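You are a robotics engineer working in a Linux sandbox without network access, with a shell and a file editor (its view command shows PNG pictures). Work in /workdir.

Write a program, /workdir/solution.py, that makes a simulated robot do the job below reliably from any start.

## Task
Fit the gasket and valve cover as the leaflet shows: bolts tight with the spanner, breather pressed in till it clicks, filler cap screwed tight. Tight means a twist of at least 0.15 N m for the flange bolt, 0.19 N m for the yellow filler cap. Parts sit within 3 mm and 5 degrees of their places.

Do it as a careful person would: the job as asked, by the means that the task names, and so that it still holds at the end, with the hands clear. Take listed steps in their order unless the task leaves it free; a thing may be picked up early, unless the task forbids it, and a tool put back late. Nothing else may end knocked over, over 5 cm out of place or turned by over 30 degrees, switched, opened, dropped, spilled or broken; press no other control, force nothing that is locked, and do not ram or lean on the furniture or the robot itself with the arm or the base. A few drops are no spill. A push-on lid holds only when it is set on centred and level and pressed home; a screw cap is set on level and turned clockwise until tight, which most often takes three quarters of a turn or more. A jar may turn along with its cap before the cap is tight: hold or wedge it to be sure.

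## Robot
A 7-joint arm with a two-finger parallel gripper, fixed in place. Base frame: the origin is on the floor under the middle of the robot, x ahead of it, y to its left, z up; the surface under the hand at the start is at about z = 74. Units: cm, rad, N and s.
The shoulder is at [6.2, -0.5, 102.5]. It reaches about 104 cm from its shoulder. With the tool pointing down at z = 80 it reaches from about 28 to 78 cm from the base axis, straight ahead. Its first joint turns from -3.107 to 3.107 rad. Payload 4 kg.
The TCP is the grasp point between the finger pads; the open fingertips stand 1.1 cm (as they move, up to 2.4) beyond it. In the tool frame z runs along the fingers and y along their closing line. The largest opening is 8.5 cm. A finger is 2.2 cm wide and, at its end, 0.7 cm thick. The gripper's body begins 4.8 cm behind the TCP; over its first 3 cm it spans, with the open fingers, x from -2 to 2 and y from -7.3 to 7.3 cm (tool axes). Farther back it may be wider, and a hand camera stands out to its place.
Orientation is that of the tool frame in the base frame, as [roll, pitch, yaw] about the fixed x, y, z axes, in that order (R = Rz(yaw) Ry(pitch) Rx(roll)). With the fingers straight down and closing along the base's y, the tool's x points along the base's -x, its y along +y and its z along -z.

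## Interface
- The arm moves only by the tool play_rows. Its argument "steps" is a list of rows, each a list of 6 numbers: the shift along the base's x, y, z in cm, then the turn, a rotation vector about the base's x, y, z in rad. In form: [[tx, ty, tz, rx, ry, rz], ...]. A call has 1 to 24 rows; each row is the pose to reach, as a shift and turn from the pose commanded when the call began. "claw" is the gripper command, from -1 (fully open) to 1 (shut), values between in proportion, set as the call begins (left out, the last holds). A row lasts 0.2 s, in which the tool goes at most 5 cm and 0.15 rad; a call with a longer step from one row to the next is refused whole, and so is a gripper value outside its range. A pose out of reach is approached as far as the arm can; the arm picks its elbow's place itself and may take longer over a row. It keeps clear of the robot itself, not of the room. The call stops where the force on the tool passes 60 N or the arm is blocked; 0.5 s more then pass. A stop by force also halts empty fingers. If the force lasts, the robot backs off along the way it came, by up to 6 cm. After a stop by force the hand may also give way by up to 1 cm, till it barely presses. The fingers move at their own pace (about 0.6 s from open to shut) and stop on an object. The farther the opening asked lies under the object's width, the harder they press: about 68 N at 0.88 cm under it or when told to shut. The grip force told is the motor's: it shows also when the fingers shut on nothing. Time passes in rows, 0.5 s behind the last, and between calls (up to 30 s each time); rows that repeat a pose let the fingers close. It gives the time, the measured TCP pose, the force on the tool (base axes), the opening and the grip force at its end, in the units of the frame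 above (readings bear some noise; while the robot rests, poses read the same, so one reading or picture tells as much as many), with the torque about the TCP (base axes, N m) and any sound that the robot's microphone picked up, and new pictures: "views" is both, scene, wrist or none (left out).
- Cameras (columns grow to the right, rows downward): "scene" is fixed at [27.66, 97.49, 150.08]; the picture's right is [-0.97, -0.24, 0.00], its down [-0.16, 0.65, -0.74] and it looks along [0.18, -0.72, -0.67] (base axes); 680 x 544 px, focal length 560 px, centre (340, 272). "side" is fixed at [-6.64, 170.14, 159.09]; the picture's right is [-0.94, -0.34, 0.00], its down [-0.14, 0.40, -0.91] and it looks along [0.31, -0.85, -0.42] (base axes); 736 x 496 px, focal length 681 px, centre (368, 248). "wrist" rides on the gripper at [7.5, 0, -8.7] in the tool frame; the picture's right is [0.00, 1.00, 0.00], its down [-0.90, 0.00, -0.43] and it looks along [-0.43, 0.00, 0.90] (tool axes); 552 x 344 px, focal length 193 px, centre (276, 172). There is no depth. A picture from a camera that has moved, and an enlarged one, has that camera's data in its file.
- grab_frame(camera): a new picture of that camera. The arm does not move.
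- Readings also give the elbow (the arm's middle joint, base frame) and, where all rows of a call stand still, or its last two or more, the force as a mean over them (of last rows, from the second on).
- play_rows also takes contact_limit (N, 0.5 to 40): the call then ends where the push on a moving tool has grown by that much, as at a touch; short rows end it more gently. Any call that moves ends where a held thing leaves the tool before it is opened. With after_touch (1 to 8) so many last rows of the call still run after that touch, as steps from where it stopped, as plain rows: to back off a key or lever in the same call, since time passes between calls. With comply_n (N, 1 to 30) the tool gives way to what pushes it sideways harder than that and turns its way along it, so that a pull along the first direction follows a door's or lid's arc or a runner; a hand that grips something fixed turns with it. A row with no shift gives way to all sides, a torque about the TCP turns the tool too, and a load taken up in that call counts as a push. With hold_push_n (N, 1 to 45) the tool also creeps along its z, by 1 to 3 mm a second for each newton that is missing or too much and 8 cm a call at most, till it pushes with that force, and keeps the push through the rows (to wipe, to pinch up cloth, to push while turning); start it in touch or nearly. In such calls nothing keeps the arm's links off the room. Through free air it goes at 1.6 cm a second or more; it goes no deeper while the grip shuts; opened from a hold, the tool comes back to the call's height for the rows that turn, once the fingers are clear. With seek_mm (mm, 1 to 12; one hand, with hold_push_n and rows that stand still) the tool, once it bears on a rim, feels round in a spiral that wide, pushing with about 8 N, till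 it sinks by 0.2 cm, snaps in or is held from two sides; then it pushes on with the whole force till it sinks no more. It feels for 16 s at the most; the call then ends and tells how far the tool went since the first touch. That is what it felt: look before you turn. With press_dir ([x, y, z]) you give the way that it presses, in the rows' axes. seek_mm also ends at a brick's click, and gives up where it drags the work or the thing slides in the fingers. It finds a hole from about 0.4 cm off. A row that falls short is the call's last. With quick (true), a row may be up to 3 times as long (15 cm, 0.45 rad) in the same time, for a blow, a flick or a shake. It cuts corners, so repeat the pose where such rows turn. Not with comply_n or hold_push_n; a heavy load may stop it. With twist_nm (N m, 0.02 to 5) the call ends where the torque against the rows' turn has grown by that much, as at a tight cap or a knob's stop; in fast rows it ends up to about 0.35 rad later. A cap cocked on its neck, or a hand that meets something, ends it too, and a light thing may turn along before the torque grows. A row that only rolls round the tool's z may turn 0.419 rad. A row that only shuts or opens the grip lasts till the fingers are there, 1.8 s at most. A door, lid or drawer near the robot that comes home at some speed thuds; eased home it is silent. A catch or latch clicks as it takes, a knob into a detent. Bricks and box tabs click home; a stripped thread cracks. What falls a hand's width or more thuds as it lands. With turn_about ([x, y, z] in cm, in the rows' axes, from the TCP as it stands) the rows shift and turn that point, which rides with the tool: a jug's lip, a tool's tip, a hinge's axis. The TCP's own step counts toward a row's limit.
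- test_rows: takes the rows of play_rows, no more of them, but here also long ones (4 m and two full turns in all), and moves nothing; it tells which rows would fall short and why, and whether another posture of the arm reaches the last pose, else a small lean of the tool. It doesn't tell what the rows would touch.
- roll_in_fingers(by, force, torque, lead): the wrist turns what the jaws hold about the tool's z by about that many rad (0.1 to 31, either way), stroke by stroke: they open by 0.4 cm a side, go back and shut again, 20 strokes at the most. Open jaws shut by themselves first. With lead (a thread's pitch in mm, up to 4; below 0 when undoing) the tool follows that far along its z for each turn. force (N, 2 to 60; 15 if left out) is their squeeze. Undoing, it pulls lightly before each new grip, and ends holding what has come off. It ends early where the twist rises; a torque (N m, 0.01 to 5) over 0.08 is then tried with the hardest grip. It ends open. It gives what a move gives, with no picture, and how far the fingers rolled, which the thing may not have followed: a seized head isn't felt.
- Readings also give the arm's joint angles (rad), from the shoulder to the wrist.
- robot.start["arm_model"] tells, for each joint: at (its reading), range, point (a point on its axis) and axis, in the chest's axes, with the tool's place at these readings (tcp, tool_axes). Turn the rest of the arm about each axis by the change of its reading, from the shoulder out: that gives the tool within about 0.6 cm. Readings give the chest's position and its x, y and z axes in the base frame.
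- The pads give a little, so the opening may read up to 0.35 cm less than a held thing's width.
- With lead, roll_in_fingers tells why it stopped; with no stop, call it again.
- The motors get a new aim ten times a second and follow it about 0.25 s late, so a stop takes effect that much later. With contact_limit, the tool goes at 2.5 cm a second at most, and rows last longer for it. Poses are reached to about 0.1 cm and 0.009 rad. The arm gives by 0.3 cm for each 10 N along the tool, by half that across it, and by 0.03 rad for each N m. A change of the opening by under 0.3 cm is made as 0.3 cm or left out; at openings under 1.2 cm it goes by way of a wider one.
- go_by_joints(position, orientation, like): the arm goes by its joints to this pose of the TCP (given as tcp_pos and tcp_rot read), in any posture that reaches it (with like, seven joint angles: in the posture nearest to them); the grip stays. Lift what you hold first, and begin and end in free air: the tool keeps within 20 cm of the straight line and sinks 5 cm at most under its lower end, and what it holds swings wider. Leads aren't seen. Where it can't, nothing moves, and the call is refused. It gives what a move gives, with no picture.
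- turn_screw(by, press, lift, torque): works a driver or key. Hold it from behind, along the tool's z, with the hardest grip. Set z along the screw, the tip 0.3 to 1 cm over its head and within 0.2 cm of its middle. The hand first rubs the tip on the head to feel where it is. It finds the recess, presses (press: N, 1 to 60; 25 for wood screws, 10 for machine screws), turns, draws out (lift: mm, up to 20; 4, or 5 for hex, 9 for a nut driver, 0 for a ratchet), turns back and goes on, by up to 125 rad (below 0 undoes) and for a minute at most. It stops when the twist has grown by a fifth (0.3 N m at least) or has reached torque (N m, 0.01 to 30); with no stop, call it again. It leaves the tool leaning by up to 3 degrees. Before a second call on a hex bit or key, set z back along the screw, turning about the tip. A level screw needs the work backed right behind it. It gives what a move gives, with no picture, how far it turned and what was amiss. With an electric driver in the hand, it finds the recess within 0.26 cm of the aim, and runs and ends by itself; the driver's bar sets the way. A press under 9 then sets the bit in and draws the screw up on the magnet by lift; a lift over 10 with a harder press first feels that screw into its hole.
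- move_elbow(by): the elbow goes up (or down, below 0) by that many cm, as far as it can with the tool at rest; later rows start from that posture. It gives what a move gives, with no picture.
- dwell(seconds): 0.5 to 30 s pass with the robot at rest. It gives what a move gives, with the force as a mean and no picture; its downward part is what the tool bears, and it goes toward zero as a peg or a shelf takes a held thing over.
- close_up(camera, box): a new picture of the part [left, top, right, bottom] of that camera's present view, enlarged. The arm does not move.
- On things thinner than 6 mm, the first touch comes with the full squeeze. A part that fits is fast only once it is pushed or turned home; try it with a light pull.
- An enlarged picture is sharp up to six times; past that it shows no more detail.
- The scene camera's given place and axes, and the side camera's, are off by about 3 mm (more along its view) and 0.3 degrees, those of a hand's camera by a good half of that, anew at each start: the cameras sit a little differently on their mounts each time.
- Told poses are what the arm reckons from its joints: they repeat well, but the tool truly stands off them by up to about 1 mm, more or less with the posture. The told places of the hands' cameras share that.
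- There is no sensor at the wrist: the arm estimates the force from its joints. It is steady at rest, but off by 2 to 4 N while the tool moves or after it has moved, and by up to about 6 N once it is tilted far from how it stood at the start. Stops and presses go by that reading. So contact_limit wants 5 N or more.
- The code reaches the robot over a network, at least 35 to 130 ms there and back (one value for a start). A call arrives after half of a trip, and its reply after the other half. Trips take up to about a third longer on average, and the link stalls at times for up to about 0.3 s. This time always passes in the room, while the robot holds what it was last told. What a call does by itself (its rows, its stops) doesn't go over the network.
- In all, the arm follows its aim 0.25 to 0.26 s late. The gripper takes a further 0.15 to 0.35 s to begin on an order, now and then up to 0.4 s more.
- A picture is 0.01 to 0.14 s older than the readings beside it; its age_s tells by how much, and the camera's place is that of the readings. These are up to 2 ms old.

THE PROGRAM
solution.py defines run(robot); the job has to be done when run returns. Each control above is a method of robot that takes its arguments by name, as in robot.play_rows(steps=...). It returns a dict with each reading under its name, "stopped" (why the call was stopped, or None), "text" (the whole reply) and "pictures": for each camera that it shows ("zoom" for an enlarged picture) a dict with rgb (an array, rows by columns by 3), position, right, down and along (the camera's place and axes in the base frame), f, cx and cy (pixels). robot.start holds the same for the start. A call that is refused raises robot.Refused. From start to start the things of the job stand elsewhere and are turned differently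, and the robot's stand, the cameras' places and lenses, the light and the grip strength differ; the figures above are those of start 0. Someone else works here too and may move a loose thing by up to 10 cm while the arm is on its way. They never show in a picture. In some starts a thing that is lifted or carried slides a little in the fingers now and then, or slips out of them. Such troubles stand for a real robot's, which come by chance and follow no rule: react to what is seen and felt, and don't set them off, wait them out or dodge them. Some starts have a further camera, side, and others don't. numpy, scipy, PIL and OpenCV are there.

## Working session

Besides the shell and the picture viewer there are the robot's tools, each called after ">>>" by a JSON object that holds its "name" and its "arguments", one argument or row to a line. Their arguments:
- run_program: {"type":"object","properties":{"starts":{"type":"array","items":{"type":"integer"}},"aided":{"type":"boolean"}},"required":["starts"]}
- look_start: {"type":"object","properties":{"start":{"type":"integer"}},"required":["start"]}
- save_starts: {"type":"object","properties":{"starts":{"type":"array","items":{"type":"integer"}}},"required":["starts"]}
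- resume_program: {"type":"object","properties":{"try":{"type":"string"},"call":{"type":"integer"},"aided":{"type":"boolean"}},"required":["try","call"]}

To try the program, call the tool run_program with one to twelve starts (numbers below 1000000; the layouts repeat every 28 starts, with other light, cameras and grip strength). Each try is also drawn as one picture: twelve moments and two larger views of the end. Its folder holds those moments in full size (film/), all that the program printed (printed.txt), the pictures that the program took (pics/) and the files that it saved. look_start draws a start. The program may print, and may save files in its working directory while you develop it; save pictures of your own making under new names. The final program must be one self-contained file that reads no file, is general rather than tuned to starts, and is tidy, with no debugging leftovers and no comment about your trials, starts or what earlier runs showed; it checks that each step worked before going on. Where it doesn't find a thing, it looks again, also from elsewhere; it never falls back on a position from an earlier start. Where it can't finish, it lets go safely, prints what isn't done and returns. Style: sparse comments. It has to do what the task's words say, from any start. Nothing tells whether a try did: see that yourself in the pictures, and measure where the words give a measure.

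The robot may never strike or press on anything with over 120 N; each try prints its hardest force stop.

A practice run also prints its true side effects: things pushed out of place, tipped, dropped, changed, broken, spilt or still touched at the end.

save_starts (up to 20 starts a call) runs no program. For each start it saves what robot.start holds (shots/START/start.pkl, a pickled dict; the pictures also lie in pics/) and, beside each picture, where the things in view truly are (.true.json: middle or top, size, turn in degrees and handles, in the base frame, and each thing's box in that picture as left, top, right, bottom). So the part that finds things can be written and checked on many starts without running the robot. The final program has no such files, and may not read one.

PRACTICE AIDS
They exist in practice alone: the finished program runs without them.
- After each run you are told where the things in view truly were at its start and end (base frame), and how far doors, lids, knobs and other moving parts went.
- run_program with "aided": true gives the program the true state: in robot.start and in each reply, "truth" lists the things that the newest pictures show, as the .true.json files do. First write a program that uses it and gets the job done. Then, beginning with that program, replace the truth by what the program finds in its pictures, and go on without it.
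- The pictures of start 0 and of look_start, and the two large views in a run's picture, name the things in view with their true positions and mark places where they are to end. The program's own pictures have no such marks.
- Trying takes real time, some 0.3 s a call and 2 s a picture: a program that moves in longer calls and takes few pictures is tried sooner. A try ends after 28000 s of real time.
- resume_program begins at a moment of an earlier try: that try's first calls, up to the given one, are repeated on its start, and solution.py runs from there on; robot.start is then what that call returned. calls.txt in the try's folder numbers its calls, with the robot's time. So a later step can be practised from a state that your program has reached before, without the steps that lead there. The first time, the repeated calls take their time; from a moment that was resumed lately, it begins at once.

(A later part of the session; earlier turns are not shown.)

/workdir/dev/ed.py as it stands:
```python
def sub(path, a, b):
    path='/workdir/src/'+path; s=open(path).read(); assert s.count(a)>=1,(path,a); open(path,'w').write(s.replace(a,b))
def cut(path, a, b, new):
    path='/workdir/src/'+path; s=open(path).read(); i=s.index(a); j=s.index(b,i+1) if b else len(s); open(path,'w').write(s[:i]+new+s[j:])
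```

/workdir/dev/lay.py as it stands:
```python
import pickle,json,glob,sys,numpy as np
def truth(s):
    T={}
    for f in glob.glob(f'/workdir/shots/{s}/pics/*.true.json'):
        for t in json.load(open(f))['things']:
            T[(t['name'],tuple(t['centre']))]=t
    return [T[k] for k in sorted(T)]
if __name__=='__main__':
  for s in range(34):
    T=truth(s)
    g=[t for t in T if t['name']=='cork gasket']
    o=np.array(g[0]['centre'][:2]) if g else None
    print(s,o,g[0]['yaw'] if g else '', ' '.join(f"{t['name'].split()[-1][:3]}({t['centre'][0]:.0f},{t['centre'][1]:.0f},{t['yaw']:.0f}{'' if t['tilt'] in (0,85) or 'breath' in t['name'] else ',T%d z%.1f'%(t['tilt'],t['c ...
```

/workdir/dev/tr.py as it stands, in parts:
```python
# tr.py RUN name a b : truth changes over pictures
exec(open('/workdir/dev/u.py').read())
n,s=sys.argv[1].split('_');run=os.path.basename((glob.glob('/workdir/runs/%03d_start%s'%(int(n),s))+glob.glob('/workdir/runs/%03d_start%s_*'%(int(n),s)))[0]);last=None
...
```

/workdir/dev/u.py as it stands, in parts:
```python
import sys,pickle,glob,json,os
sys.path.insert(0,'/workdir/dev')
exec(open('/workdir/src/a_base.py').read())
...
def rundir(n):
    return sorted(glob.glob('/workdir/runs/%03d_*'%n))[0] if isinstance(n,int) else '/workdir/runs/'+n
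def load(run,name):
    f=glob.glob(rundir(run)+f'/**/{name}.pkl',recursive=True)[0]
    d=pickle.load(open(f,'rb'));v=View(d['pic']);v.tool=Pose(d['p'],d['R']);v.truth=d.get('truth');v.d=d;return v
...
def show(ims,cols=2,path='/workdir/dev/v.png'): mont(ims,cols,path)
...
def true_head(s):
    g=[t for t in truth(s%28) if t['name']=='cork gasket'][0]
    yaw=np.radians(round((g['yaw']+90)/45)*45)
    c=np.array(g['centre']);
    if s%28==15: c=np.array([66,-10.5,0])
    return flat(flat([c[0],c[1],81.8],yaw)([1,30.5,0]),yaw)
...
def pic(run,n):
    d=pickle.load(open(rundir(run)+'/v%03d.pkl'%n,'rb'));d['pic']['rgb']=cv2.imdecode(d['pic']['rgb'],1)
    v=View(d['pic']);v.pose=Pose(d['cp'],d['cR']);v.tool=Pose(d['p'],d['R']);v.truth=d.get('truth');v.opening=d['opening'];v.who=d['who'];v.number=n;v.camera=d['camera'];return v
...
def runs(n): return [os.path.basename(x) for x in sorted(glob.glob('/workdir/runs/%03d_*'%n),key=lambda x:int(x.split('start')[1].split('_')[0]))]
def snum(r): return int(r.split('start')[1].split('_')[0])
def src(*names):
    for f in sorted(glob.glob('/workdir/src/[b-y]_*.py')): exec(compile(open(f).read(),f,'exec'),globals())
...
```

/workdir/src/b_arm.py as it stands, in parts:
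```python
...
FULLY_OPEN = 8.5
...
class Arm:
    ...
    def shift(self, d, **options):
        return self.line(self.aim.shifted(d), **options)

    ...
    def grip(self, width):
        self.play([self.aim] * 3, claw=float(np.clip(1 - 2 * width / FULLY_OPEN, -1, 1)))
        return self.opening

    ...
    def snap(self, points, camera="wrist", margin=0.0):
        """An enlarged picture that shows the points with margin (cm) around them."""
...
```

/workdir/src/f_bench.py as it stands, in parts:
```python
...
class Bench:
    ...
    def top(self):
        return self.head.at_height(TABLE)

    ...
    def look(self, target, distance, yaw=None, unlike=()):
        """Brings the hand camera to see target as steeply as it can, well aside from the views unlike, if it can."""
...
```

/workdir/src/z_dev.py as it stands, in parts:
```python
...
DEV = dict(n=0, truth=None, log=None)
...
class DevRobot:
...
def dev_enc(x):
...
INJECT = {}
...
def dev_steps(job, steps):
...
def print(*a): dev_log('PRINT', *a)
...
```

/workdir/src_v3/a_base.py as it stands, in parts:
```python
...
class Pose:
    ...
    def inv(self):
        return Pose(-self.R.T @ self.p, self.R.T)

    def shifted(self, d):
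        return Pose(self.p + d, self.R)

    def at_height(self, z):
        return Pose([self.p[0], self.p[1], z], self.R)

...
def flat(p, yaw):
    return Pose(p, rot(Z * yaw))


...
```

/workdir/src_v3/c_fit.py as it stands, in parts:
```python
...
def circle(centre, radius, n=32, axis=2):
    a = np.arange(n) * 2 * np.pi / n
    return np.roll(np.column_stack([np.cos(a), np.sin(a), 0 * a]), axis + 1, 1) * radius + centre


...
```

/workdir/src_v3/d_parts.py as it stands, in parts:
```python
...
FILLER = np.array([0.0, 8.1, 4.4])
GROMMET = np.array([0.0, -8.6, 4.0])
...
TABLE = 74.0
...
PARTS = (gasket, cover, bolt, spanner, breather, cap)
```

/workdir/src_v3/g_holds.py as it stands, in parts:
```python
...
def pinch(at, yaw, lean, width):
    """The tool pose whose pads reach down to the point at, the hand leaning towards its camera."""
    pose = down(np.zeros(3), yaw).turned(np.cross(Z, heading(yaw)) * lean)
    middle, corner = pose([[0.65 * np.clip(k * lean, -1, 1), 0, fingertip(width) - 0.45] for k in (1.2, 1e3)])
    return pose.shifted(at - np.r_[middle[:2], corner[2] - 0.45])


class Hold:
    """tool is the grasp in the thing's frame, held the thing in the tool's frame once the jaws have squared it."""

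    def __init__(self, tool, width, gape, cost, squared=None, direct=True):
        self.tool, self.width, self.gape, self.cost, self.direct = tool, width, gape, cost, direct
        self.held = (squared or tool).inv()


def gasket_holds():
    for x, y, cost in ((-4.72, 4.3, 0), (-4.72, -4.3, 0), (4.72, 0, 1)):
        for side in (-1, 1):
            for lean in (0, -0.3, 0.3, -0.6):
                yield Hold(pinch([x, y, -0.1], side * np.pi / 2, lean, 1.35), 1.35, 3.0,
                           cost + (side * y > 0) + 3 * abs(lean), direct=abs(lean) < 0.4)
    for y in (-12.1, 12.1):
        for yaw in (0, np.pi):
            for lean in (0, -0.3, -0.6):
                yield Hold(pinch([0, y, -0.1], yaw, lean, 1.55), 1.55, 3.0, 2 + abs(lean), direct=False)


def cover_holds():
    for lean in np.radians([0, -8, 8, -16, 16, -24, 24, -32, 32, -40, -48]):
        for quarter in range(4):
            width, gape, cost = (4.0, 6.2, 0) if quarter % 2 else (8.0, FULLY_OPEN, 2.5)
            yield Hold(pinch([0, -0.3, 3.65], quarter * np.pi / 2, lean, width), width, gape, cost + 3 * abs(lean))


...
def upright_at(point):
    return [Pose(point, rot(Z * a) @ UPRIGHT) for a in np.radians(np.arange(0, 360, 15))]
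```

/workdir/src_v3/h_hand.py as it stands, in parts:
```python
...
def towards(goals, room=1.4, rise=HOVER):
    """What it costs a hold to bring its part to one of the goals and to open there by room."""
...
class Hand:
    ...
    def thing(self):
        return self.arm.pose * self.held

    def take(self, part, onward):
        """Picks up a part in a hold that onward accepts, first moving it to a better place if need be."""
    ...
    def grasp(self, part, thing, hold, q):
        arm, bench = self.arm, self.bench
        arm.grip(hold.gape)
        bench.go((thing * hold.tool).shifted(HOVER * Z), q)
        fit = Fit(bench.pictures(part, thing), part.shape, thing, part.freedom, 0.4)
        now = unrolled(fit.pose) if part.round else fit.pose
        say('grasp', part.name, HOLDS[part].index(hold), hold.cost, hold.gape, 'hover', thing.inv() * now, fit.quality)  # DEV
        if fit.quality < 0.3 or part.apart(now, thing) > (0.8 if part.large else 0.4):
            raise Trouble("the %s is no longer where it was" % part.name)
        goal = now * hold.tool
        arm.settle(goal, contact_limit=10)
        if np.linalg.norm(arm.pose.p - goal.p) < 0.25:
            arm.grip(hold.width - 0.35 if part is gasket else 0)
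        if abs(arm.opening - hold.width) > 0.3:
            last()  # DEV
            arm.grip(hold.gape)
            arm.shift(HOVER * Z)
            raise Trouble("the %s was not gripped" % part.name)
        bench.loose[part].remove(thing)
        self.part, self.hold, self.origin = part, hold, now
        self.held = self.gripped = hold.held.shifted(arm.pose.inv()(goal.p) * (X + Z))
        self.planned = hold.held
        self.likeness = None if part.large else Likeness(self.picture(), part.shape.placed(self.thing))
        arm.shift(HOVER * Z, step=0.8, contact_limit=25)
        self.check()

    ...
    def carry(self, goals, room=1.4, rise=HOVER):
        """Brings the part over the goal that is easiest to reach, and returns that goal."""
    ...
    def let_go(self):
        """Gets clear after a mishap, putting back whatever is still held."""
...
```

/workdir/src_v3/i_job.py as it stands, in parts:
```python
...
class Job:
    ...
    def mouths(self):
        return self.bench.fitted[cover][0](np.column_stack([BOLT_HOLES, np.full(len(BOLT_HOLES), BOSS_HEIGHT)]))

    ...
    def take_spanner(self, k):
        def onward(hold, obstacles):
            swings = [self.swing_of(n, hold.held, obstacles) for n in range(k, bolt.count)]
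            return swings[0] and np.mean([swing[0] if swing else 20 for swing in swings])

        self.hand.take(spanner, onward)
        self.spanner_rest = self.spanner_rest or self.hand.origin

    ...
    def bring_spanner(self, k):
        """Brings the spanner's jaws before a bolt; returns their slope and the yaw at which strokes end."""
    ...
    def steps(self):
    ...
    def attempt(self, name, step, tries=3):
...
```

```bash
cd /workdir && cat > /tmp/e2.py <<'EOF'
import sys; sys.path.insert(0,'/workdir/dev')
from ed import *
cut('g_holds.py','class Hold:','def cover_holds', '''class Hold:
    """tool is the grasp in the thing's frame, held the thing in the tool's frame once the jaws have squared it.

    dip is how much deeper the fingers are sent, to rest on the surface under a thin thing.
    """

    def __init__(self, tool, width, gape, cost, squared=None, direct=True, dip=0.0):
        self.tool, self.width, self.gape, self.cost, self.direct, self.dip = tool, width, gape, cost, direct, dip
        self.held = (squared or tool).inv()


def gasket_holds():
    walls = [(x, y, side * np.pi / 2, 1.35, cost + (side * y > 0)) for side in (-1, 1)
             for x, y, cost in ((-4.72, 4.3, 0), (-4.72, -4.3, 0), (4.72, 0, 1))]
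    ends = [(0, y, yaw, 1.55, 3) for y in (-12.1, 12.1) for yaw in (0, np.pi)]
    for x, y, yaw, width, cost in walls + ends:
        for lean in (0, -0.3, 0.3, -0.6):
            for z, dip in ((-0.1, 0), (0.08, 0.15)):
                yield Hold(pinch([x, y, z], yaw, lean, width), width, 3.0, cost + (3 + 30 * dip) * abs(lean) + 10 * dip,
                           direct=abs(lean) < 0.4 and cost < 3, dip=dip)


''')
sub('h_hand.py','''        if np.linalg.norm(arm.pose.p - goal.p) < 0.25:
            arm.grip''','''        if np.linalg.norm(arm.pose.p - goal.p) < 0.25:
            if hold.dip:
                arm.shift(-hold.dip * Z)
            arm.grip''')
EOF
python3 /tmp/e2.py
cat > exp/drop.py <<'EOF'
def run(robot):
    robot = DevRobot(robot); job = Job(robot); arm, bench, hand = job.arm, job.bench, job.hand
    home = {}
    for s in dev_steps(job, job.steps())[:4]:
        if not job.attempt(*s): return builtins.print('early end')
        if 'gasket' in s[0]: home[gasket] = hand.origin
        if 'cover' in s[0]: home[cover] = hand.origin
    rng = DEV['rng']; out = []; C = bench.fitted[cover][0]; mouths = job.mouths; res = []
    for part in (breather, cap, spanner, bolt, bolt, cover, gasket):
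        if part.large:
            bench.loose[part], bench.fitted[part] = bench.fitted[part], []
        goals = ([home[part]] if part.large else upright_at(C(GROMMET)) if part is breather else upright_at(mouths[rng.integers(4)] + 3 * Z) if part is bolt
                 else [flat(C(FILLER), y) for y in np.arange(12) * np.pi / 6])
        try:
            if part is spanner: job.take_spanner(0)
            else: hand.take(part, towards(goals))
            before = {p: list(v) for p, v in bench.loose.items()}
        except Trouble as t:
            res.append('%s: %s' % (part.name, t)); hand.let_go(); continue
        try:
            INJECT[part.name] = 1
            job.bring_spanner(int(rng.integers(4))) if part is spanner else hand.carry(goals)
            arm.grip(min(8.5, arm.opening + 2)); hand.part = None
        except Trouble as t: pass
        INJECT[part.name] = 0
        lost = hand.thing(part.shape.middle); bench.loose = before; hand.part = None
        try:
            arm.grip(FULLY_OPEN); arm.shift(4 * Z)
            target = np.r_[lost[:2], TABLE + 2]; wide = []; close = []
            for _ in range(3):
                if bench.look(target, 42, unlike=wide): wide.append(arm.snap(circle(target, 18 + 6 * part.large)))
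            T = [t for t in DEV['truth'] if part.name in t['name']]
            if not T: res.append(part.name + ' gone'); continue
            t = max(T, key=lambda t: min([np.linalg.norm(t['centre'] - p(part.shape.middle)) for p in bench.loose[part]] + [99]))
            c = np.array(t['centre'])
            for _ in range(3):
                if bench.look(c, 30 if part.large else 20, unlike=close): close.append(arm.snap(c, margin=14 if part.large else 9 if part is spanner else 4))
            out.append(dict(part=PARTS.index(part), lost=lost, wide=[v.number for v in wide], close=[v.number for v in close], truth=t, bench=dev_enc(vars(bench))))
            pickle.dump(out, open('drops.pkl', 'wb'))
            res.append('%s d%.0f z%.1f t%d' % (part.name[:3], np.linalg.norm((c - lost)[:2]), c[2] - TABLE, t['tilt']))
            P = flat(np.zeros(3), np.radians(t['yaw']) + np.pi / 2 * part.large)
            bench.loose[part].append(P.shifted(c - P(part.shape.middle)))
        except Trouble as t: res.append('look: %s' % t)
    builtins.print('; '.join(res))
EOF
./build.sh exp/drop.py
```

```text
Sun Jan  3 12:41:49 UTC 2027
```

>>> {"name": "run_program", "arguments": {
  "starts": [1,3,6,7,15,18,19,20,21,22,23,24],
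  "aided": true
}}

```text
start 1: the program ran to its end; ended at 637 s after 323 calls; force stops 0; side effects: none; picture: runs/025_start1/film.png
truly, at the start (base frame, cm): cork gasket middle [61.0, -10.5, 75.5], turned -90.0 degrees; small valve cover middle [58.2, 62.7, 76.7], turned 112.0 degrees; flange bolt middle [40.2, 59.4, 74.5], turned -169.0 degrees; flange bolt middle [48.3, 22.1, 74.5], turned -128.0 degrees; flange bolt middle [39.6, 4.6, 74.5], turned -102.0 degrees; flange bolt middle [51.8, 29.9, 74.9], turned -179.0 degrees; breather valve middle [45.5, 35.6, 74.9], turned -65.0 degrees; yellow filler cap middle [56.5, 41.7, 75.7], turned -95.0 degrees; combination spanner middle [44.5, -7.0, 75.8], turned -90.0 degrees
truly, at the end (base frame, cm): cork gasket middle [51.4, 37.0, 75.5], turned 21.0 degrees; small valve cover middle [53.9, 38.0, 78.1], turned 18.0 degrees; flange bolt middle [46.4, 49.8, 74.5], turned 66.0 degrees; flange bolt middle [48.3, 22.1, 74.5], turned -128.0 degrees; flange bolt middle [50.1, 6.1, 74.5], turned 107.0 degrees; flange bolt middle [51.8, 29.9, 74.9], turned -179.0 degrees; breather valve middle [47.7, 26.7, 75.0], turned -159.0 degrees; yellow filler cap middle [45.9, 33.6, 75.7], turned -169.0 degrees; combination spanner middle [45.9, 6.1, 74.3], turned -44.0 degrees; leaflet middle [88.0, 14.5, 87.3], turned -84.0 degrees
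bre d6 z1.0 t90; fil d0 z1.7 t0; spa d0 z0.3 t0; bol d4 z0.5 t85; bol d3 z0.5 t85; cov d1 z4.1 t5; gasket: the gasket cannot be reached

start 3: the program ran to its end; ended at 595 s after 293 calls; force stops 0; side effects: vc oil cap on the floor; picture: runs/025_start3/film.png
truly, at the start (base frame, cm): cork gasket middle [66.0, -5.5, 75.5], turned -90.0 degrees; small valve cover middle [68.7, 53.0, 76.7], turned 71.0 degrees; flange bolt middle [51.3, 12.5, 74.5], turned -114.0 degrees; flange bolt middle [53.7, 58.8, 74.5], turned -152.0 degrees; flange bolt middle [55.9, 26.4, 74.5], turned -175.0 degrees; flange bolt middle [52.7, 37.8, 74.5], turned 167.0 degrees; breather valve middle [54.1, 47.1, 74.9], turned -180.0 degrees; yellow filler cap middle [43.8, 39.5, 75.7], turned -80.0 degrees
truly, at the end (base frame, cm): cork gasket middle [66.9, 25.1, 82.0], turned -90.0 degrees; small valve cover middle [57.9, -0.1, 78.2], turned -147.0 degrees; flange bolt middle [51.0, 12.4, 74.5], turned -108.0 degrees; flange bolt middle [53.7, 58.8, 74.5], turned -152.0 degrees; flange bolt middle [55.9, 26.4, 74.5], turned -175.0 degrees; flange bolt middle [51.5, 34.2, 74.5], turned -173.0 degrees; breather valve middle [48.5, 41.3, 75.0], turned -111.0 degrees; yellow filler cap middle [-126.7, 117.6, 2.3], turned 141.0 degrees; leaflet middle [97.4, 14.7, 87.3], turned -85.0 degrees; combination spanner middle [52.5, -0.6, 74.3], turned -87.0 degrees
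bre d7 z1.0 t90; fil d208 z-71.7 t90; spa d1 z0.3 t0; bol d0 z0.5 t85; bolt: the bolt cannot be reached; cov d2 z4.2 t1; gasket: the gasket was not gripped

start 6: the program ran to its end; ended at 623 s after 286 calls; force stops 0; side effects: none; picture: runs/025_start6/film.png
truly, at the start (base frame, cm): cork gasket middle [51.0, -0.5, 75.5], turned -90.0 degrees; small valve cover middle [52.8, 66.0, 76.7], turned 89.0 degrees; flange bolt middle [58.5, 45.3, 74.9], turned 62.0 degrees; flange bolt middle [44.9, 47.8, 74.5], turned 93.0 degrees; flange bolt middle [50.4, 14.7, 74.5], turned -68.0 degrees; flange bolt middle [29.4, 18.1, 74.5], turned -96.0 degrees; breather valve middle [30.8, 62.8, 74.9], turned 104.0 degrees; yellow filler cap middle [39.7, 31.7, 75.7], turned 64.0 degrees; combination spanner middle [34.5, 3.0, 75.8], turned -90.0 degrees
truly, at the end (base frame, cm): cork gasket middle [50.6, 57.0, 74.8], turned 66.0 degrees; small valve cover middle [50.7, 57.5, 77.7], turned 65.0 degrees; flange bolt middle [58.5, 45.3, 74.9], turned 62.0 degrees; flange bolt middle [45.0, 46.8, 74.6], turned -119.0 degrees; flange bolt middle [50.4, 14.7, 74.5], turned -67.0 degrees; flange bolt middle [43.1, 23.8, 75.1], turned 45.0 degrees; breather valve middle [38.0, 53.2, 74.9], turned 137.0 degrees; yellow filler cap middle [38.7, 20.5, 75.8], turned 134.0 degrees; combination spanner middle [46.6, 9.4, 74.3], turned -2.0 degrees; leaflet middle [81.5, 34.3, 87.3], turned -84.0 degrees
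bre d10 z1.0 t90; fil d17 z1.8 t148; spa d1 z0.3 t0; bol d2 z0.5 t85; bol d4 z1.1 t102; cov d1 z3.7 t3; gasket: the gasket cannot be reached

start 7: the program ran to its end; ended at 611 s after 322 calls; force stops 0; side effects: none; picture: runs/025_start7/film.png
truly, at the start (base frame, cm): cork gasket middle [66.0, -15.5, 75.5], turned -90.0 degrees; small valve cover middle [68.2, 36.8, 76.7], turned -179.0 degrees; flange bolt middle [44.0, 39.5, 74.5], turned 162.0 degrees; flange bolt middle [44.0, 4.0, 74.5], turned -161.0 degrees; flange bolt middle [52.7, 1.0, 74.5], turned 130.0 degrees; flange bolt middle [56.2, 18.4, 74.5], turned 49.0 degrees; breather valve middle [49.5, 52.2, 74.9], turned -73.0 degrees; yellow filler cap middle [65.4, 51.1, 75.7], turned 41.0 degrees; combination spanner middle [49.5, -12.0, 75.8], turned -90.0 degrees
truly, at the end (base frame, cm): cork gasket middle [68.6, 38.0, 76.3], turned 177.0 degrees; small valve cover middle [68.4, 36.8, 79.0], turned 177.0 degrees; flange bolt middle [50.6, 30.2, 74.5], turned 160.0 degrees; flange bolt middle [54.2, 10.3, 74.5], turned -152.0 degrees; flange bolt middle [52.9, 1.2, 74.5], turned 129.0 degrees; flange bolt middle [56.2, 18.4, 74.5], turned 49.0 degrees; breather valve middle [59.8, 40.4, 75.0], turned 129.0 degrees; yellow filler cap middle [68.6, 42.6, 75.7], turned 34.0 degrees; combination spanner middle [57.3, -4.5, 75.1], turned -23.0 degrees; leaflet middle [96.2, 14.0, 87.3], turned -88.0 degrees
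bre d11 z1.0 t90; fil d1 z1.7 t0; spa d2 z1.1 t169; bol d4 z0.5 t85; bol d10 z0.5 t85; cov d0 z5.0 t17; gasket: the gasket cannot be reached

start 15: the program ran to its end; ended at 568 s after 280 calls; force stops 0; side effects: none; picture: runs/025_start15/film.png
truly, at the start (base frame, cm): cork gasket middle [65.9, -10.2, 75.5], turned -91.0 degrees; small valve cover middle [69.0, 43.7, 76.7], turned 179.0 degrees; flange bolt middle [48.7, 4.9, 74.5], turned -155.0 degrees; flange bolt middle [42.9, 47.7, 74.5], turned 91.0 degrees; flange bolt middle [53.2, 11.0, 74.5], turned -22.0 degrees; flange bolt middle [49.2, 32.6, 74.5], turned -152.0 degrees; breather valve middle [51.2, 36.8, 75.0], turned -109.0 degrees; yellow filler cap middle [55.1, 20.5, 75.7], turned 13.0 degrees; combination spanner middle [49.5, -7.0, 75.8], turned -90.0 degrees
truly, at the end (base frame, cm): cork gasket middle [65.1, 40.9, 74.6], turned 178.0 degrees; small valve cover middle [64.9, 41.1, 77.4], turned 177.0 degrees; flange bolt middle [48.1, 6.0, 74.5], turned 116.0 degrees; flange bolt middle [51.3, 28.3, 74.7], turned 27.0 degrees; flange bolt middle [52.2, 8.1, 74.5], turned -97.0 degrees; flange bolt middle [48.9, 32.6, 74.5], turned -156.0 degrees; breather valve middle [53.2, 32.0, 75.0], turned -143.0 degrees; yellow filler cap middle [73.1, 40.9, 80.5], turned -62.0 degrees; combination spanner middle [51.2, 4.7, 74.7], turned -10.0 degrees; leaflet middle [97.2, 10.9, 87.3], turned -102.0 degrees
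bre d6 z1.0 t90; fil d0 z13.9 t0; spa d2 z0.7 t177; bol d2 z0.7 t90; bol d12 z0.5 t85; cov d1 z3.4 t3; gasket: the gasket cannot be reached

start 18: the program ran to its end; ended at 602 s after 300 calls; force stops 0; side effects: none; picture: runs/025_start18/film.png
truly, at the start (base frame, cm): cork gasket middle [7.4, -78.8, 75.5], turned -135.0 degrees; small valve cover middle [63.0, -32.7, 76.7], turned -131.0 degrees; flange bolt middle [14.2, -39.7, 74.5], turned -131.0 degrees; flange bolt middle [24.2, -42.8, 74.5], turned 147.0 degrees; flange bolt middle [-0.9, -71.2, 74.5], turned 74.0 degrees; flange bolt middle [4.8, -52.8, 74.5], turned 116.0 degrees; breather valve middle [43.6, -49.1, 74.9], turned 114.0 degrees; yellow filler cap middle [40.4, -34.3, 75.7], turned 85.0 degrees
truly, at the end (base frame, cm): cork gasket middle [29.7, -58.0, 82.0], turned -135.0 degrees; small valve cover middle [33.1, -55.0, 85.7], turned -133.0 degrees; flange bolt middle [20.8, -51.3, 74.8], turned -113.0 degrees; flange bolt middle [24.2, -42.8, 74.5], turned 147.0 degrees; flange bolt middle [-0.9, -71.2, 74.5], turned 74.0 degrees; flange bolt middle [12.1, -47.3, 75.7], turned 76.0 degrees; breather valve middle [47.6, -25.1, 75.0], turned 5.0 degrees; yellow filler cap middle [39.3, -36.6, 75.7], turned 79.0 degrees; combination spanner middle [15.0, -56.5, 74.7], turned -156.0 degrees
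bre d11 z1.0 t90; fil d1 z1.7 t0; spa d6 z0.7 t176; bol d2 z1.7 t53; bol d5 z0.8 t78; cov d1 z11.7 t6; gasket: the gasket cannot be reached

start 19: the program ran to its end; ended at 577 s after 289 calls; force stops 0; side effects: vc oil cap on the floor; picture: runs/025_start19/film.png
truly, at the start (base frame, cm): cork gasket middle [71.0, -25.5, 75.5], turned -90.0 degrees; small valve cover middle [78.6, 43.8, 76.7], turned 52.0 degrees; flange bolt middle [57.3, 29.8, 74.7], turned -45.0 degrees; flange bolt middle [71.5, 23.5, 74.5], turned -54.0 degrees; flange bolt middle [56.4, -7.8, 74.5], turned 147.0 degrees; flange bolt middle [62.5, 0.6, 74.9], turned -171.0 degrees; breather valve middle [55.4, 41.1, 74.9], turned -21.0 degrees; yellow filler cap middle [50.1, 18.0, 75.7], turned 169.0 degrees
truly, at the end (base frame, cm): cork gasket middle [72.9, 21.1, 79.2], turned 5.0 degrees; small valve cover middle [76.7, 26.2, 80.3], turned 4.0 degrees; flange bolt middle [56.7, 24.6, 74.5], turned 171.0 degrees; flange bolt middle [88.9, 19.4, 74.5], turned 53.0 degrees; flange bolt middle [60.8, -4.8, 74.5], turned 29.0 degrees; flange bolt middle [62.5, 0.6, 74.9], turned -171.0 degrees; breather valve middle [68.4, 42.2, 75.0], turned -1.0 degrees; yellow filler cap middle [51.8, 11.8, 1.7], turned -144.0 degrees; combination spanner middle [64.9, -12.6, 74.3], turned 4.0 degrees; leaflet middle [100.1, -1.7, 87.3], turned -83.0 degrees
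bre d24 z1.0 t90; fil d8 z-72.3 t0; spa d4 z0.3 t0; bol d4 z0.5 t85; bol d5 z0.5 t85; cov d3 z6.3 t32; gasket: the gasket cannot be reached

start 20: the program ran to its end; ended at 650 s after 308 calls; force stops 0; side effects: none; picture: runs/025_start20/film.png
truly, at the start (base frame, cm): cork gasket middle [56.0, -5.5, 75.5], turned -90.0 degrees; small valve cover middle [56.9, 57.5, 76.7], turned 62.0 degrees; flange bolt middle [44.2, 6.6, 74.5], turned 142.0 degrees; flange bolt middle [35.3, 9.7, 74.5], turned -83.0 degrees; flange bolt middle [45.7, 13.0, 74.5], turned 172.0 degrees; flange bolt middle [44.0, 19.3, 74.5], turned 129.0 degrees; breather valve middle [37.1, 62.9, 74.9], turned -149.0 degrees; yellow filler cap middle [37.8, 54.4, 75.7], turned -161.0 degrees; combination spanner middle [39.5, -2.0, 75.8], turned -90.0 degrees
truly, at the end (base frame, cm): cork gasket middle [57.0, 25.0, 82.0], turned -90.0 degrees; small valve cover middle [58.2, 52.5, 76.7], turned 48.0 degrees; flange bolt middle [51.1, 10.5, 74.5], turned 87.0 degrees; flange bolt middle [35.3, 9.7, 74.5], turned -83.0 degrees; flange bolt middle [45.7, 13.0, 74.5], turned 172.0 degrees; flange bolt middle [44.0, 19.3, 74.5], turned 129.0 degrees; breather valve middle [45.4, 57.8, 75.0], turned -63.0 degrees; yellow filler cap middle [40.8, 52.6, 75.7], turned -164.0 degrees; combination spanner middle [65.5, 9.1, 75.1], turned 67.0 degrees; leaflet middle [79.5, 13.4, 87.3], turned -99.0 degrees
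bre d3 z1.0 t90; fil d0 z1.7 t0; spa d7 z1.1 t174; bol d3 z0.5 t85; bol d5 z0.5 t85; cov d1 z2.7 t0; gasket: the gasket was not gripped

start 21: the program ran to its end; ended at 651 s after 315 calls; force stops 0; side effects: none; picture: runs/025_start21/film.png
truly, at the start (base frame, cm): cork gasket middle [57.6, 28.7, 75.5], turned -45.0 degrees; small valve cover middle [9.7, 79.3, 76.7], turned -37.0 degrees; flange bolt middle [32.8, 70.8, 74.5], turned 154.0 degrees; flange bolt middle [8.3, 59.3, 74.5], turned 144.0 degrees; flange bolt middle [37.8, 31.5, 74.5], turned -55.0 degrees; flange bolt middle [16.8, 52.5, 74.5], turned 131.0 degrees; breather valve middle [19.0, 59.7, 74.9], turned 113.0 degrees; yellow filler cap middle [1.0, 63.5, 75.7], turned 91.0 degrees; combination spanner middle [43.5, 19.4, 75.8], turned -45.0 degrees
truly, at the end (base frame, cm): cork gasket middle [31.6, 56.3, 82.7], turned -41.0 degrees; small valve cover middle [29.7, 57.9, 85.3], turned -42.0 degrees; flange bolt middle [32.8, 70.8, 74.5], turned 154.0 degrees; flange bolt middle [15.0, 57.6, 74.5], turned -60.0 degrees; flange bolt middle [39.1, 34.0, 74.5], turned 61.0 degrees; flange bolt middle [16.3, 52.2, 74.5], turned -5.0 degrees; breather valve middle [14.7, 52.9, 75.1], turned -158.0 degrees; yellow filler cap middle [23.4, 63.6, 87.2], turned 180.0 degrees; combination spanner middle [38.7, 27.4, 74.3], turned -29.0 degrees
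bre d13 z1.1 t101; fil d0 z13.9 t0; spa d1 z0.3 t0; bol d3 z0.5 t85; bol d3 z0.5 t85; cov d5 z11.3 t8; gasket: the gasket was not found

start 22: the program ran to its end; ended at 567 s after 280 calls; force stops 0; side effects: none; picture: runs/025_start22/film.png
truly, at the start (base frame, cm): cork gasket middle [71.0, -25.5, 75.5], turned -90.0 degrees; small valve cover middle [72.1, 34.7, 76.7], turned 84.0 degrees; flange bolt middle [59.5, 21.1, 74.5], turned 179.0 degrees; flange bolt middle [54.7, 15.6, 74.9], turned 110.0 degrees; flange bolt middle [59.6, 12.8, 74.5], turned 178.0 degrees; flange bolt middle [59.7, 0.8, 74.5], turned 138.0 degrees; breather valve middle [48.9, 0.1, 74.9], turned -152.0 degrees; yellow filler cap middle [56.1, 38.5, 75.7], turned -7.0 degrees; combination spanner middle [54.5, -22.0, 75.8], turned -90.0 degrees
truly, at the end (base frame, cm): cork gasket middle [72.0, 5.0, 82.0], turned -90.0 degrees; small valve cover middle [67.6, 21.4, 81.2], turned 12.0 degrees; flange bolt middle [60.6, 9.8, 74.5], turned -156.0 degrees; flange bolt middle [56.6, 11.7, 74.5], turned 180.0 degrees; flange bolt middle [57.6, 12.2, 74.5], turned -4.0 degrees; flange bolt middle [57.9, 1.9, 74.5], turned -35.0 degrees; breather valve middle [61.9, 1.0, 75.0], turned 10.0 degrees; yellow filler cap middle [57.7, 36.0, 75.7], turned -26.0 degrees; combination spanner middle [55.0, -13.8, 74.5], turned -30.0 degrees; leaflet middle [98.3, -5.0, 87.3], turned -92.0 degrees
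bre d6 z1.0 t90; fil d1 z1.7 t0; spa d1 z0.5 t14; bol d1 z0.5 t85; bol d5 z0.5 t85; cov d5 z7.2 t44; gasket: the gasket cannot be reached

start 23: the program ran to its end; ended at 585 s after 289 calls; force stops 0; side effects: none; picture: runs/025_start23/film.png
truly, at the start (base frame, cm): cork gasket middle [66.0, -20.5, 75.5], turned -90.0 degrees; small valve cover middle [70.9, 41.1, 76.7], turned 117.0 degrees; flange bolt middle [44.2, 5.1, 74.5], turned -174.0 degrees; flange bolt middle [51.1, -3.6, 74.5], turned -127.0 degrees; flange bolt middle [50.9, 40.4, 74.5], turned -168.0 degrees; flange bolt middle [54.7, -9.8, 74.5], turned -153.0 degrees; breather valve middle [54.3, 26.2, 74.9], turned 94.0 degrees; yellow filler cap middle [49.6, 48.2, 75.7], turned -175.0 degrees
truly, at the end (base frame, cm): cork gasket middle [63.5, 28.9, 75.3], turned 9.0 degrees; small valve cover middle [62.4, 29.7, 78.6], turned 9.0 degrees; flange bolt middle [44.2, 5.1, 74.5], turned -174.0 degrees; flange bolt middle [52.0, -3.2, 74.5], turned 110.0 degrees; flange bolt middle [54.4, 31.3, 74.5], turned 28.0 degrees; flange bolt middle [54.7, -9.9, 74.5], turned -90.0 degrees; breather valve middle [18.5, -1.6, 5.5], turned 84.0 degrees; yellow filler cap middle [65.3, 28.5, 76.3], turned -45.0 degrees; combination spanner middle [62.2, -8.6, 74.3], turned 21.0 degrees
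bre d45 z-68.5 t90; fil d0 z1.7 t0; spa d2 z0.3 t180; bol d0 z0.5 t85; bol d2 z0.5 t85; cov d6 z4.6 t1; gasket: the gasket cannot be reached

start 24: the program ran to its end; ended at 540 s after 273 calls; force stops 0; side effects: vc bolt on the floor; vc oil cap on the floor; vc breather on the floor; picture: runs/025_start24/film.png
truly, at the start (base frame, cm): cork gasket middle [66.0, -15.5, 75.5], turned -90.0 degrees; small valve cover middle [68.8, 48.3, 76.7], turned -75.0 degrees; flange bolt middle [46.2, 36.4, 74.5], turned -175.0 degrees; flange bolt middle [48.1, 53.7, 74.5], turned -24.0 degrees; flange bolt middle [42.3, 16.6, 74.5], turned -157.0 degrees; flange bolt middle [54.2, 0.8, 74.5], turned 166.0 degrees; breather valve middle [49.5, 29.3, 74.9], turned -3.0 degrees; yellow filler cap middle [51.8, 60.3, 75.7], turned 170.0 degrees; combination spanner middle [49.5, -12.0, 75.8], turned -90.0 degrees
truly, at the end (base frame, cm): cork gasket middle [68.0, 43.6, 74.1], turned -76.0 degrees; small valve cover middle [68.0, 43.6, 77.0], turned -76.0 degrees; flange bolt middle [46.2, 36.4, 74.5], turned -175.0 degrees; flange bolt middle [51.8, 33.1, 75.3], turned -31.0 degrees; flange bolt middle [35.4, 66.3, 0.5], turned 21.0 degrees; flange bolt middle [54.2, 0.8, 74.5], turned 166.0 degrees; breather valve middle [57.0, 20.6, 1.0], turned 61.0 degrees; yellow filler cap middle [93.5, 32.7, 1.8], turned 163.0 degrees; combination spanner middle [54.3, -7.8, 75.0], turned -41.0 degrees; leaflet middle [95.2, 15.2, 87.3], turned -85.0 degrees
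bre d5 z-73.0 t90; fil d43 z-72.2 t148; spa d0 z1.0 t15; bol d52 z-73.5 t85; bol d2 z1.3 t65; cov d0 z3.0 t0; gasket: the gasket cannot be reached
```

```bash
cd /workdir && cat > /tmp/t.py <<'EOF'
exec(open('/workdir/dev/u.py').read());src()
for r in runs(25):
    D=pickle.load(open(rundir(r)+'/drops.pkl','rb'));top=true_head(snum(r)).at_height(74)
    print(r[9:],' | '.join('%s %s>%s'%(PARTS[d['part']].name[:3],np.round(top.inv()(d['lost'])).astype(int).tolist(),np.round(top.inv()(d['truth']['centre'])).astype(int).tolist()) for d in D if d['part'] in(4,5,2)).replace(', ',','))
EOF
python3 /tmp/t.py
```

```text
1 bre [-16,13,10]>[-14,7,1] | fil [-2,17,17]>[-2,17,2] | bol [-12,29,11]>[-16,30,0] | bol [-15,-12,13]>[-12,-14,0]
3 bre [-12,18,15]>[-18,16,1] | fil [-3,10,24]>[-194,93,-72] | bol [-16,-12,6]>[-16,-13,0]
6 bre [-11,12,16]>[-10,22,1] | fil [-6,5,19]>[-13,-10,2] | bol [-19,-11,15]>[-19,-13,0] | bol [-7,-10,20]>[-9,-6,1]
7 bre [-9,14,18]>[-7,25,1] | fil [2,25,13]>[1,26,2] | bol [-15,-8,13]>[-13,-5,0] | bol [-8,10,18]>[-16,15,0]
15 bre [-12,8,15]>[-15,13,1] | fil [0,8,23]>[0,8,14] | bol [-16,11,13]>[-16,8,1] | bol [-4,-7,17]>[-15,-12,0]
18 bre [-3,27,12]>[-11,36,1] | fil [-8,23,7]>[-8,22,2] | bol [-19,-7,7]>[-20,-5,2] | bol [-16,0,12]>[-11,-2,1]
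19 bre [-9,14,18]>[-4,37,1] | fil [-14,11,14]>[-20,7,-72] | bol [-12,18,12]>[-15,20,0] | bol [-15,-13,10]>[-11,-10,0]
20 bre [-14,31,12]>[-12,33,1] | fil [-16,28,8]>[-16,28,2] | bol [-12,-19,5]>[-10,-18,0] | bol [-8,-19,11]>[-6,-14,0]
21 bre [-5,7,20]>[-14,17,1] | fil [0,8,23]>[0,8,14] | bol [-13,-12,14]>[-10,-14,0] | bol [-13,22,10]>[-11,20,0]
22 bre [-16,-6,12]>[-10,-4,1] | fil [-14,31,7]>[-14,31,2] | bol [-15,8,6]>[-15,7,0] | bol [-11,10,16]>[-11,5,0]
23 bre [-10,10,20]>[-48,-12,-68] | fil [-3,19,18]>[-3,19,2] | bol [-15,-13,10]>[-15,-13,0] | bol [-14,19,9]>[-13,21,0]
24 bre [-14,9,12]>[-10,6,-73] | fil [-12,38,8]>[26,18,-72] | bol [-20,1,11]>[-32,51,-74] | bol [-14,17,13]>[-15,18,1]
```

View /workdir/runs/025_start24/film.png

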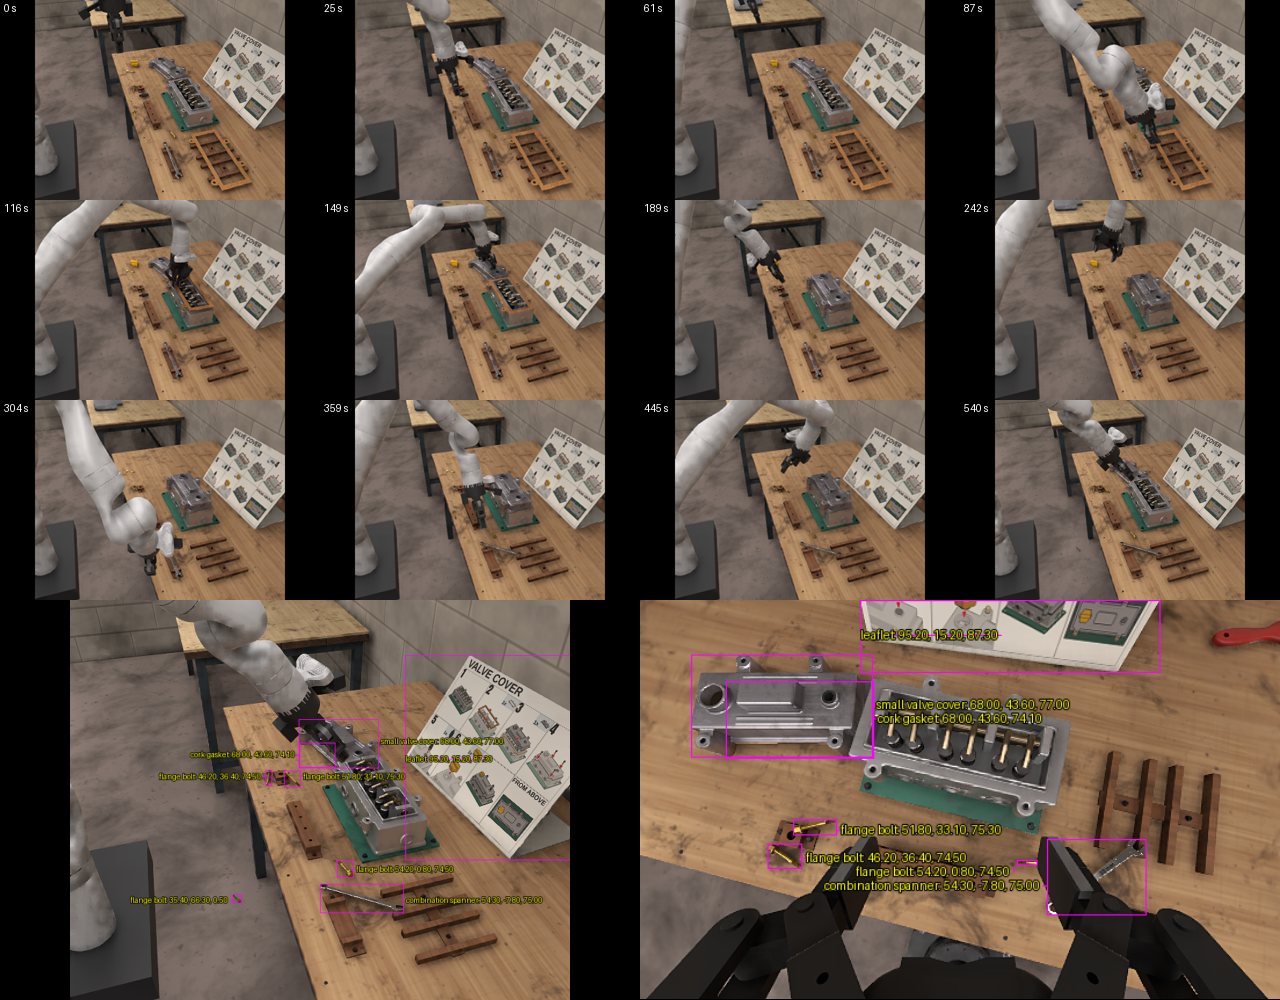

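```bash
cd /workdir && for s in 3 20; do grep -A9 "# grasp gasket" runs/025_start$s/log.txt | tail -10 | sed 's/ q \[.*//' | cut -c1-230 | head -5; done; cat > /tmp/t.py <<'EOF'
exec(open('/workdir/dev/u.py').read());src()
ims=[]
for r,k in (('025_start6',1),('025_start20',2),('025_start22',5)):
    d=pickle.load(open(rundir(r)+'/drops.pkl','rb'))[k]
    ims+=[pic(r,n).rgb for n in (d['wide'][0],d['wide'][-1],d['close'][0])]
show(ims,3)
EOF
python3 /tmp/t.py
```

```text
PIC 21 wrist ['tiles', 'pictures', 'watch', 'carry']
# sight 0.81
--
# grasp gasket 7 1 3.0 hover <[0.08, -0.09, 0.0] [-0.0, -0.0, -0.0]> 0.64
288 584.2 play {'contact_limit': 10} [71.77, 25.08, 84.25] [3.14, 0.0, -1.574] F [0.6, 1.6, 2.7] T [-0.19, 0.09, 0.17] o 2.95 0.2   settle/grasp
PIC 20 wrist ['tiles', 'pictures', 'watch', 'carry']
PIC 21 wrist ['tiles', 'pictures', 'watch', 'carry']
# sight 0.86
--
# grasp gasket 11 1.5 3.0 hover <[0.1, -0.06, 0.0] [-0.0, 0.0, 0.1]> 0.51
```

View /workdir/dev/v.png

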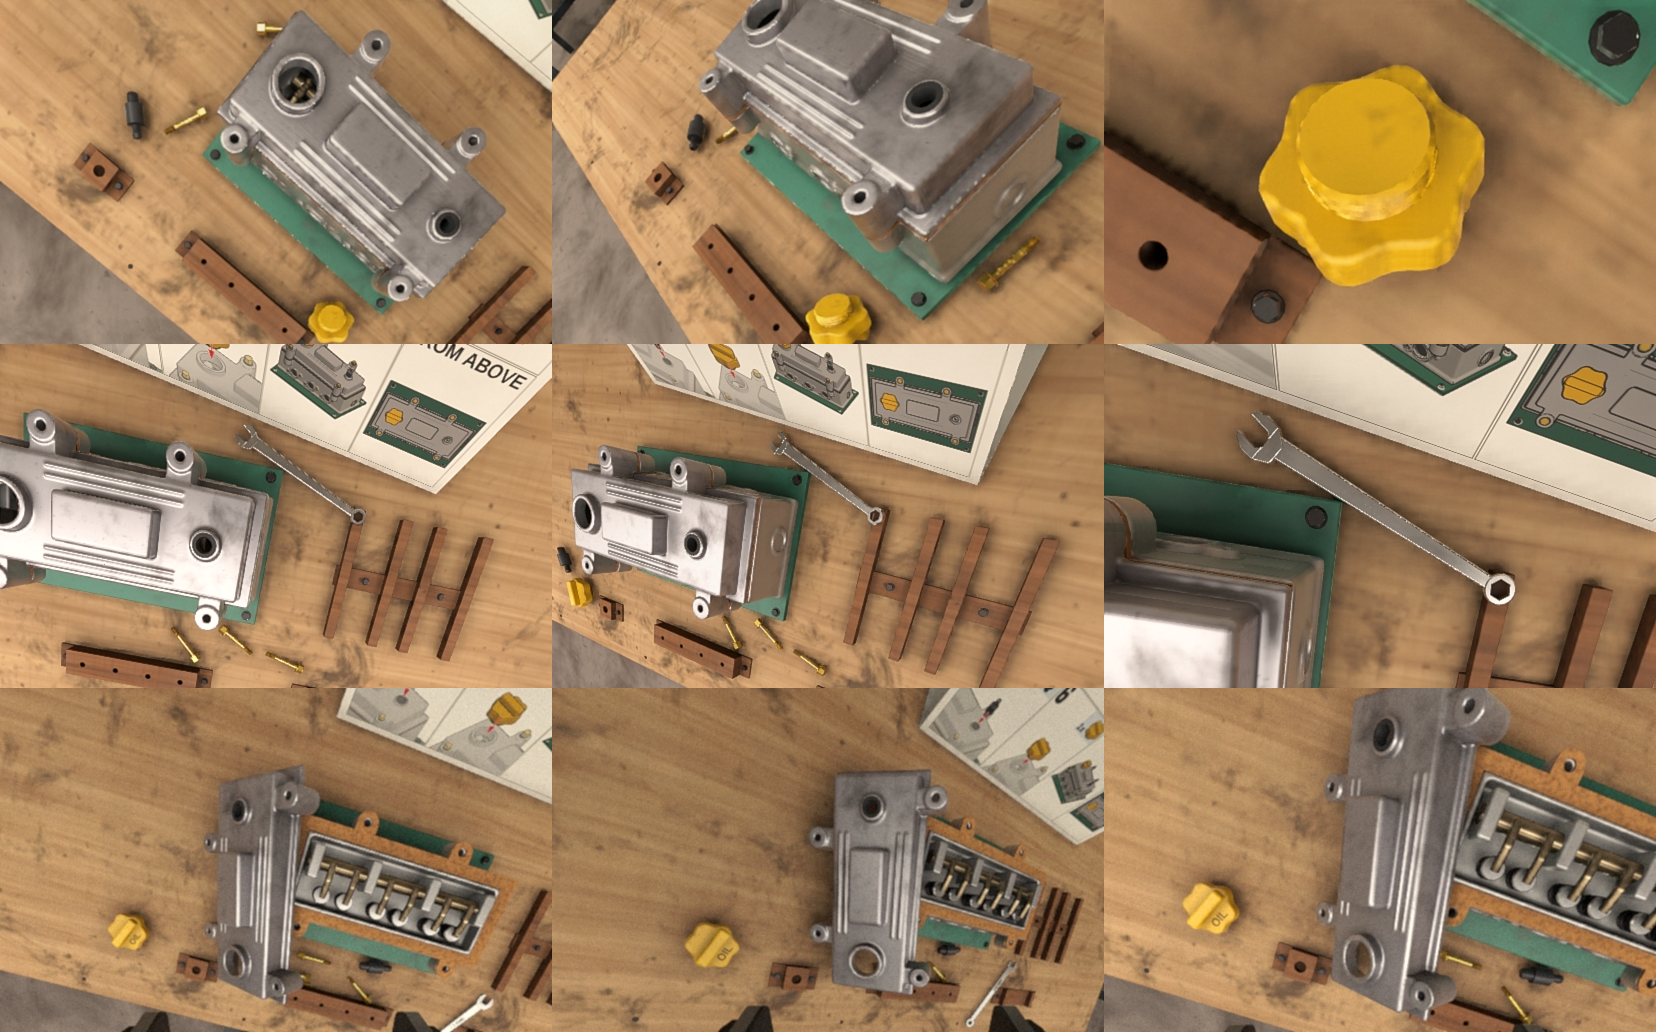

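```bash
cd /workdir && for s in 3 20; do tail -14 runs/025_start$s/log.txt | grep -v "^PIC" | sed 's/ q \[.*//' | cut -c1-200 | grep -A5 "# grasp" ; grep "measure gasket" runs/025_start$s/log.txt|tail -1; done; grep -h "# laid\|# lower" runs/025_start{1,3,6,20,22}/log.txt | cut -c1-150
```

```text
# grasp gasket 7 1 3.0 hover <[0.08, -0.09, 0.0] [-0.0, -0.0, -0.0]> 0.64
288 584.2 play {'contact_limit': 10} [71.77, 25.08, 84.25] [3.14, 0.0, -1.574] F [0.6, 1.6, 2.7] T [-0.19, 0.09, 0.17] o 2.95 0.2   settle/grasp
289 590.2 play {'claw': 0.76} [71.44, 25.08, 84.27] [3.128, 0.0, -1.573] F [-8.2, 0.6, 4.1] T [-0.42, 0.15, -0.08] o 1.69 50.9  ['mean force: [-7.71, 0.62, 4.03]'] grip/grasp
# 289 590.2 play {'claw': 0.76} [71.44, 25.08, 84.27] [3.128, 0.0, -1.573] F [-8.2, 0.6, 4.1] T [-0.42, 0.15, -0.08] o 1.69 50.9  ['mean force: [-7.71, 0.62, 4.03]']
290 592.1 play {'claw': 0.29} [71.53, 25.03, 84.39] [3.131, 0.0, -1.572] F [1.5, 1.3, 2.4] T [-0.22, -0.22, 0.06] o 3.02 0.1  ['mean force: [1.11, 1.61, 2.04]'] grip/grasp
291 593.3 play {} [71.78, 25.03, 88.27] [3.138, 0.005, -1.573] F [-0.5, 1.2, -0.8] T [-0.11, -0.22, -0.03] o 3.02 0.0   grasp/take
# measure gasket False 6.65 0.7 0.24 gas(1,0,-2;0)
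# grasp gasket 11 1.5 3.0 hover <[0.1, -0.06, 0.0] [-0.0, 0.0, 0.1]> 0.51
304 645.9 play {'contact_limit': 10} [52.39, 20.74, 85.99] [3.103, 0.0, 1.569] F [-0.6, 1.4, 1.5] T [-0.21, -0.06, -0.02] o 3.04 0.1 stopped in row 2: the force on the tool changed by as much as was a
# 304 645.9 play {'contact_limit': 10} [52.39, 20.74, 85.99] [3.103, 0.0, 1.569] F [-0.6, 1.4, 1.5] T [-0.21, -0.06, -0.02] o 3.04 0.1 stopped in row 2: the force on the tool changed by as much as was
305 647.1 play {'claw': 0.29} [52.36, 20.75, 85.95] [3.108, -0.003, 1.569] F [0.3, 0.8, 1.4] T [-0.25, 0.06, -0.07] o 3.04 0.1  ['mean force: [0.22, 1.09, 1.6]'] grip/grasp
306 648.3 play {} [52.3, 20.78, 89.88] [3.114, -0.002, 1.569] F [-0.2, 0.6, -1.1] T [-0.07, -0.08, -0.11] o 3.04 0.1   grasp/take
307 650.3 play {'contact_limit': 25} [52.27, 20.79, 92.91] [3.114, -0.002, 1.569] F [-0.1, 1.5, -1.5] T [-0.04, -0.11, 0.05] o 3.04 0.0   let_go
# measure gasket False 6.81 0.61 0.2 gas(0,-1,-1;0)
# laid gasket <[0.0, 0.07, 0.04] [-0.0, -0.3, -0.0]> 0.84 <[-0.0, 0.08, 0.0] [0.0, 0.0, 0.0]> 0.8 gas(-1,-1,0;0) [([62.0, 20.0, 82.0], -90.0, 0)]
# lower -0.06
# laid cover <[-0.04, 0.01, -0.01] [0.1, -0.7, 0.2]> 0.85 <[-0.06, 0.01, 0.0] [0.0, 0.0, 0.2]> 0.84 cov(0,0,0;0) [([62.0, 20.0, 84.8], -90.0, 0)]
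# laid gasket <[0.0, 0.05, 0.01] [-0.1, 0.0, -0.0]> 0.83 <[0.01, 0.04, 0.0] [0.0, 0.0, -0.0]> 0.83 gas(0,-1,0;0) [([66.9, 25.0, 82.0], -90.0, 0)]
# lower -0.06
# laid cover <[-0.05, 0.0, -0.05] [0.2, -0.2, 0.0]> 0.75 <[-0.04, 0.0, 0.0] [0.0, 0.0, -0.0]> 0.76 cov(0,-1,0;0) [([66.9, 25.0, 84.8], -90.0, 0)]
# laid gasket <[-0.05, 0.09, 0.18] [0.2, -1.0, -0.1]> 0.77 <[-0.07, 0.09, 0.0] [0.0, 0.0, -0.2]> 0.76 gas(-1,0,0;0) [([52.0, 30.0, 82.0], -90.0, 0)]
# lower -0.07
# laid cover <[-0.05, -0.02, 0.02] [0.0, -0.6, 0.1]> 0.83 <[-0.05, -0.02, 0.0] [0.0, 0.0, 0.1]> 0.79 cov(-1,1,0;0) [([52.0, 30.0, 84.8], -90.0, 0)]
# laid gasket <[-0.05, 0.05, 0.11] [-0.1, -0.2, -0.1]> 0.88 <[-0.03, 0.02, 0.0] [0.0, 0.0, -0.0]> 0.88 gas(0,0,0;0) [([57.0, 25.0, 82.0], -90.0, 0)]
# lower -0.07
# laid cover <[-0.01, -0.0, -0.01] [0.1, -0.7, -0.1]> 0.84 <[-0.02, -0.0, 0.0] [0.0, 0.0, -0.1]> 0.85 cov(0,0,0;0) [([57.0, 25.0, 84.8], -90.0, 0)]
# laid gasket <[-0.07, 0.06, -0.0] [-0.1, -0.1, 0.3]> 0.81 <[-0.07, 0.05, 0.0] [0.0, 0.0, 0.3]> 0.81 gas(1,-1,0;0) [([72.0, 5.0, 82.0], -90.0, 0)]
# lower -0.14
# laid cover <[-0.0, -0.01, -0.09] [0.1, -0.5, 0.1]> 0.83 <[0.03, 0.03, 0.0] [0.0, 0.0, 0.1]> 0.68 cov(0,-1,0;0) [([72.0, 5.0, 84.8], -90.0, 0)]
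```

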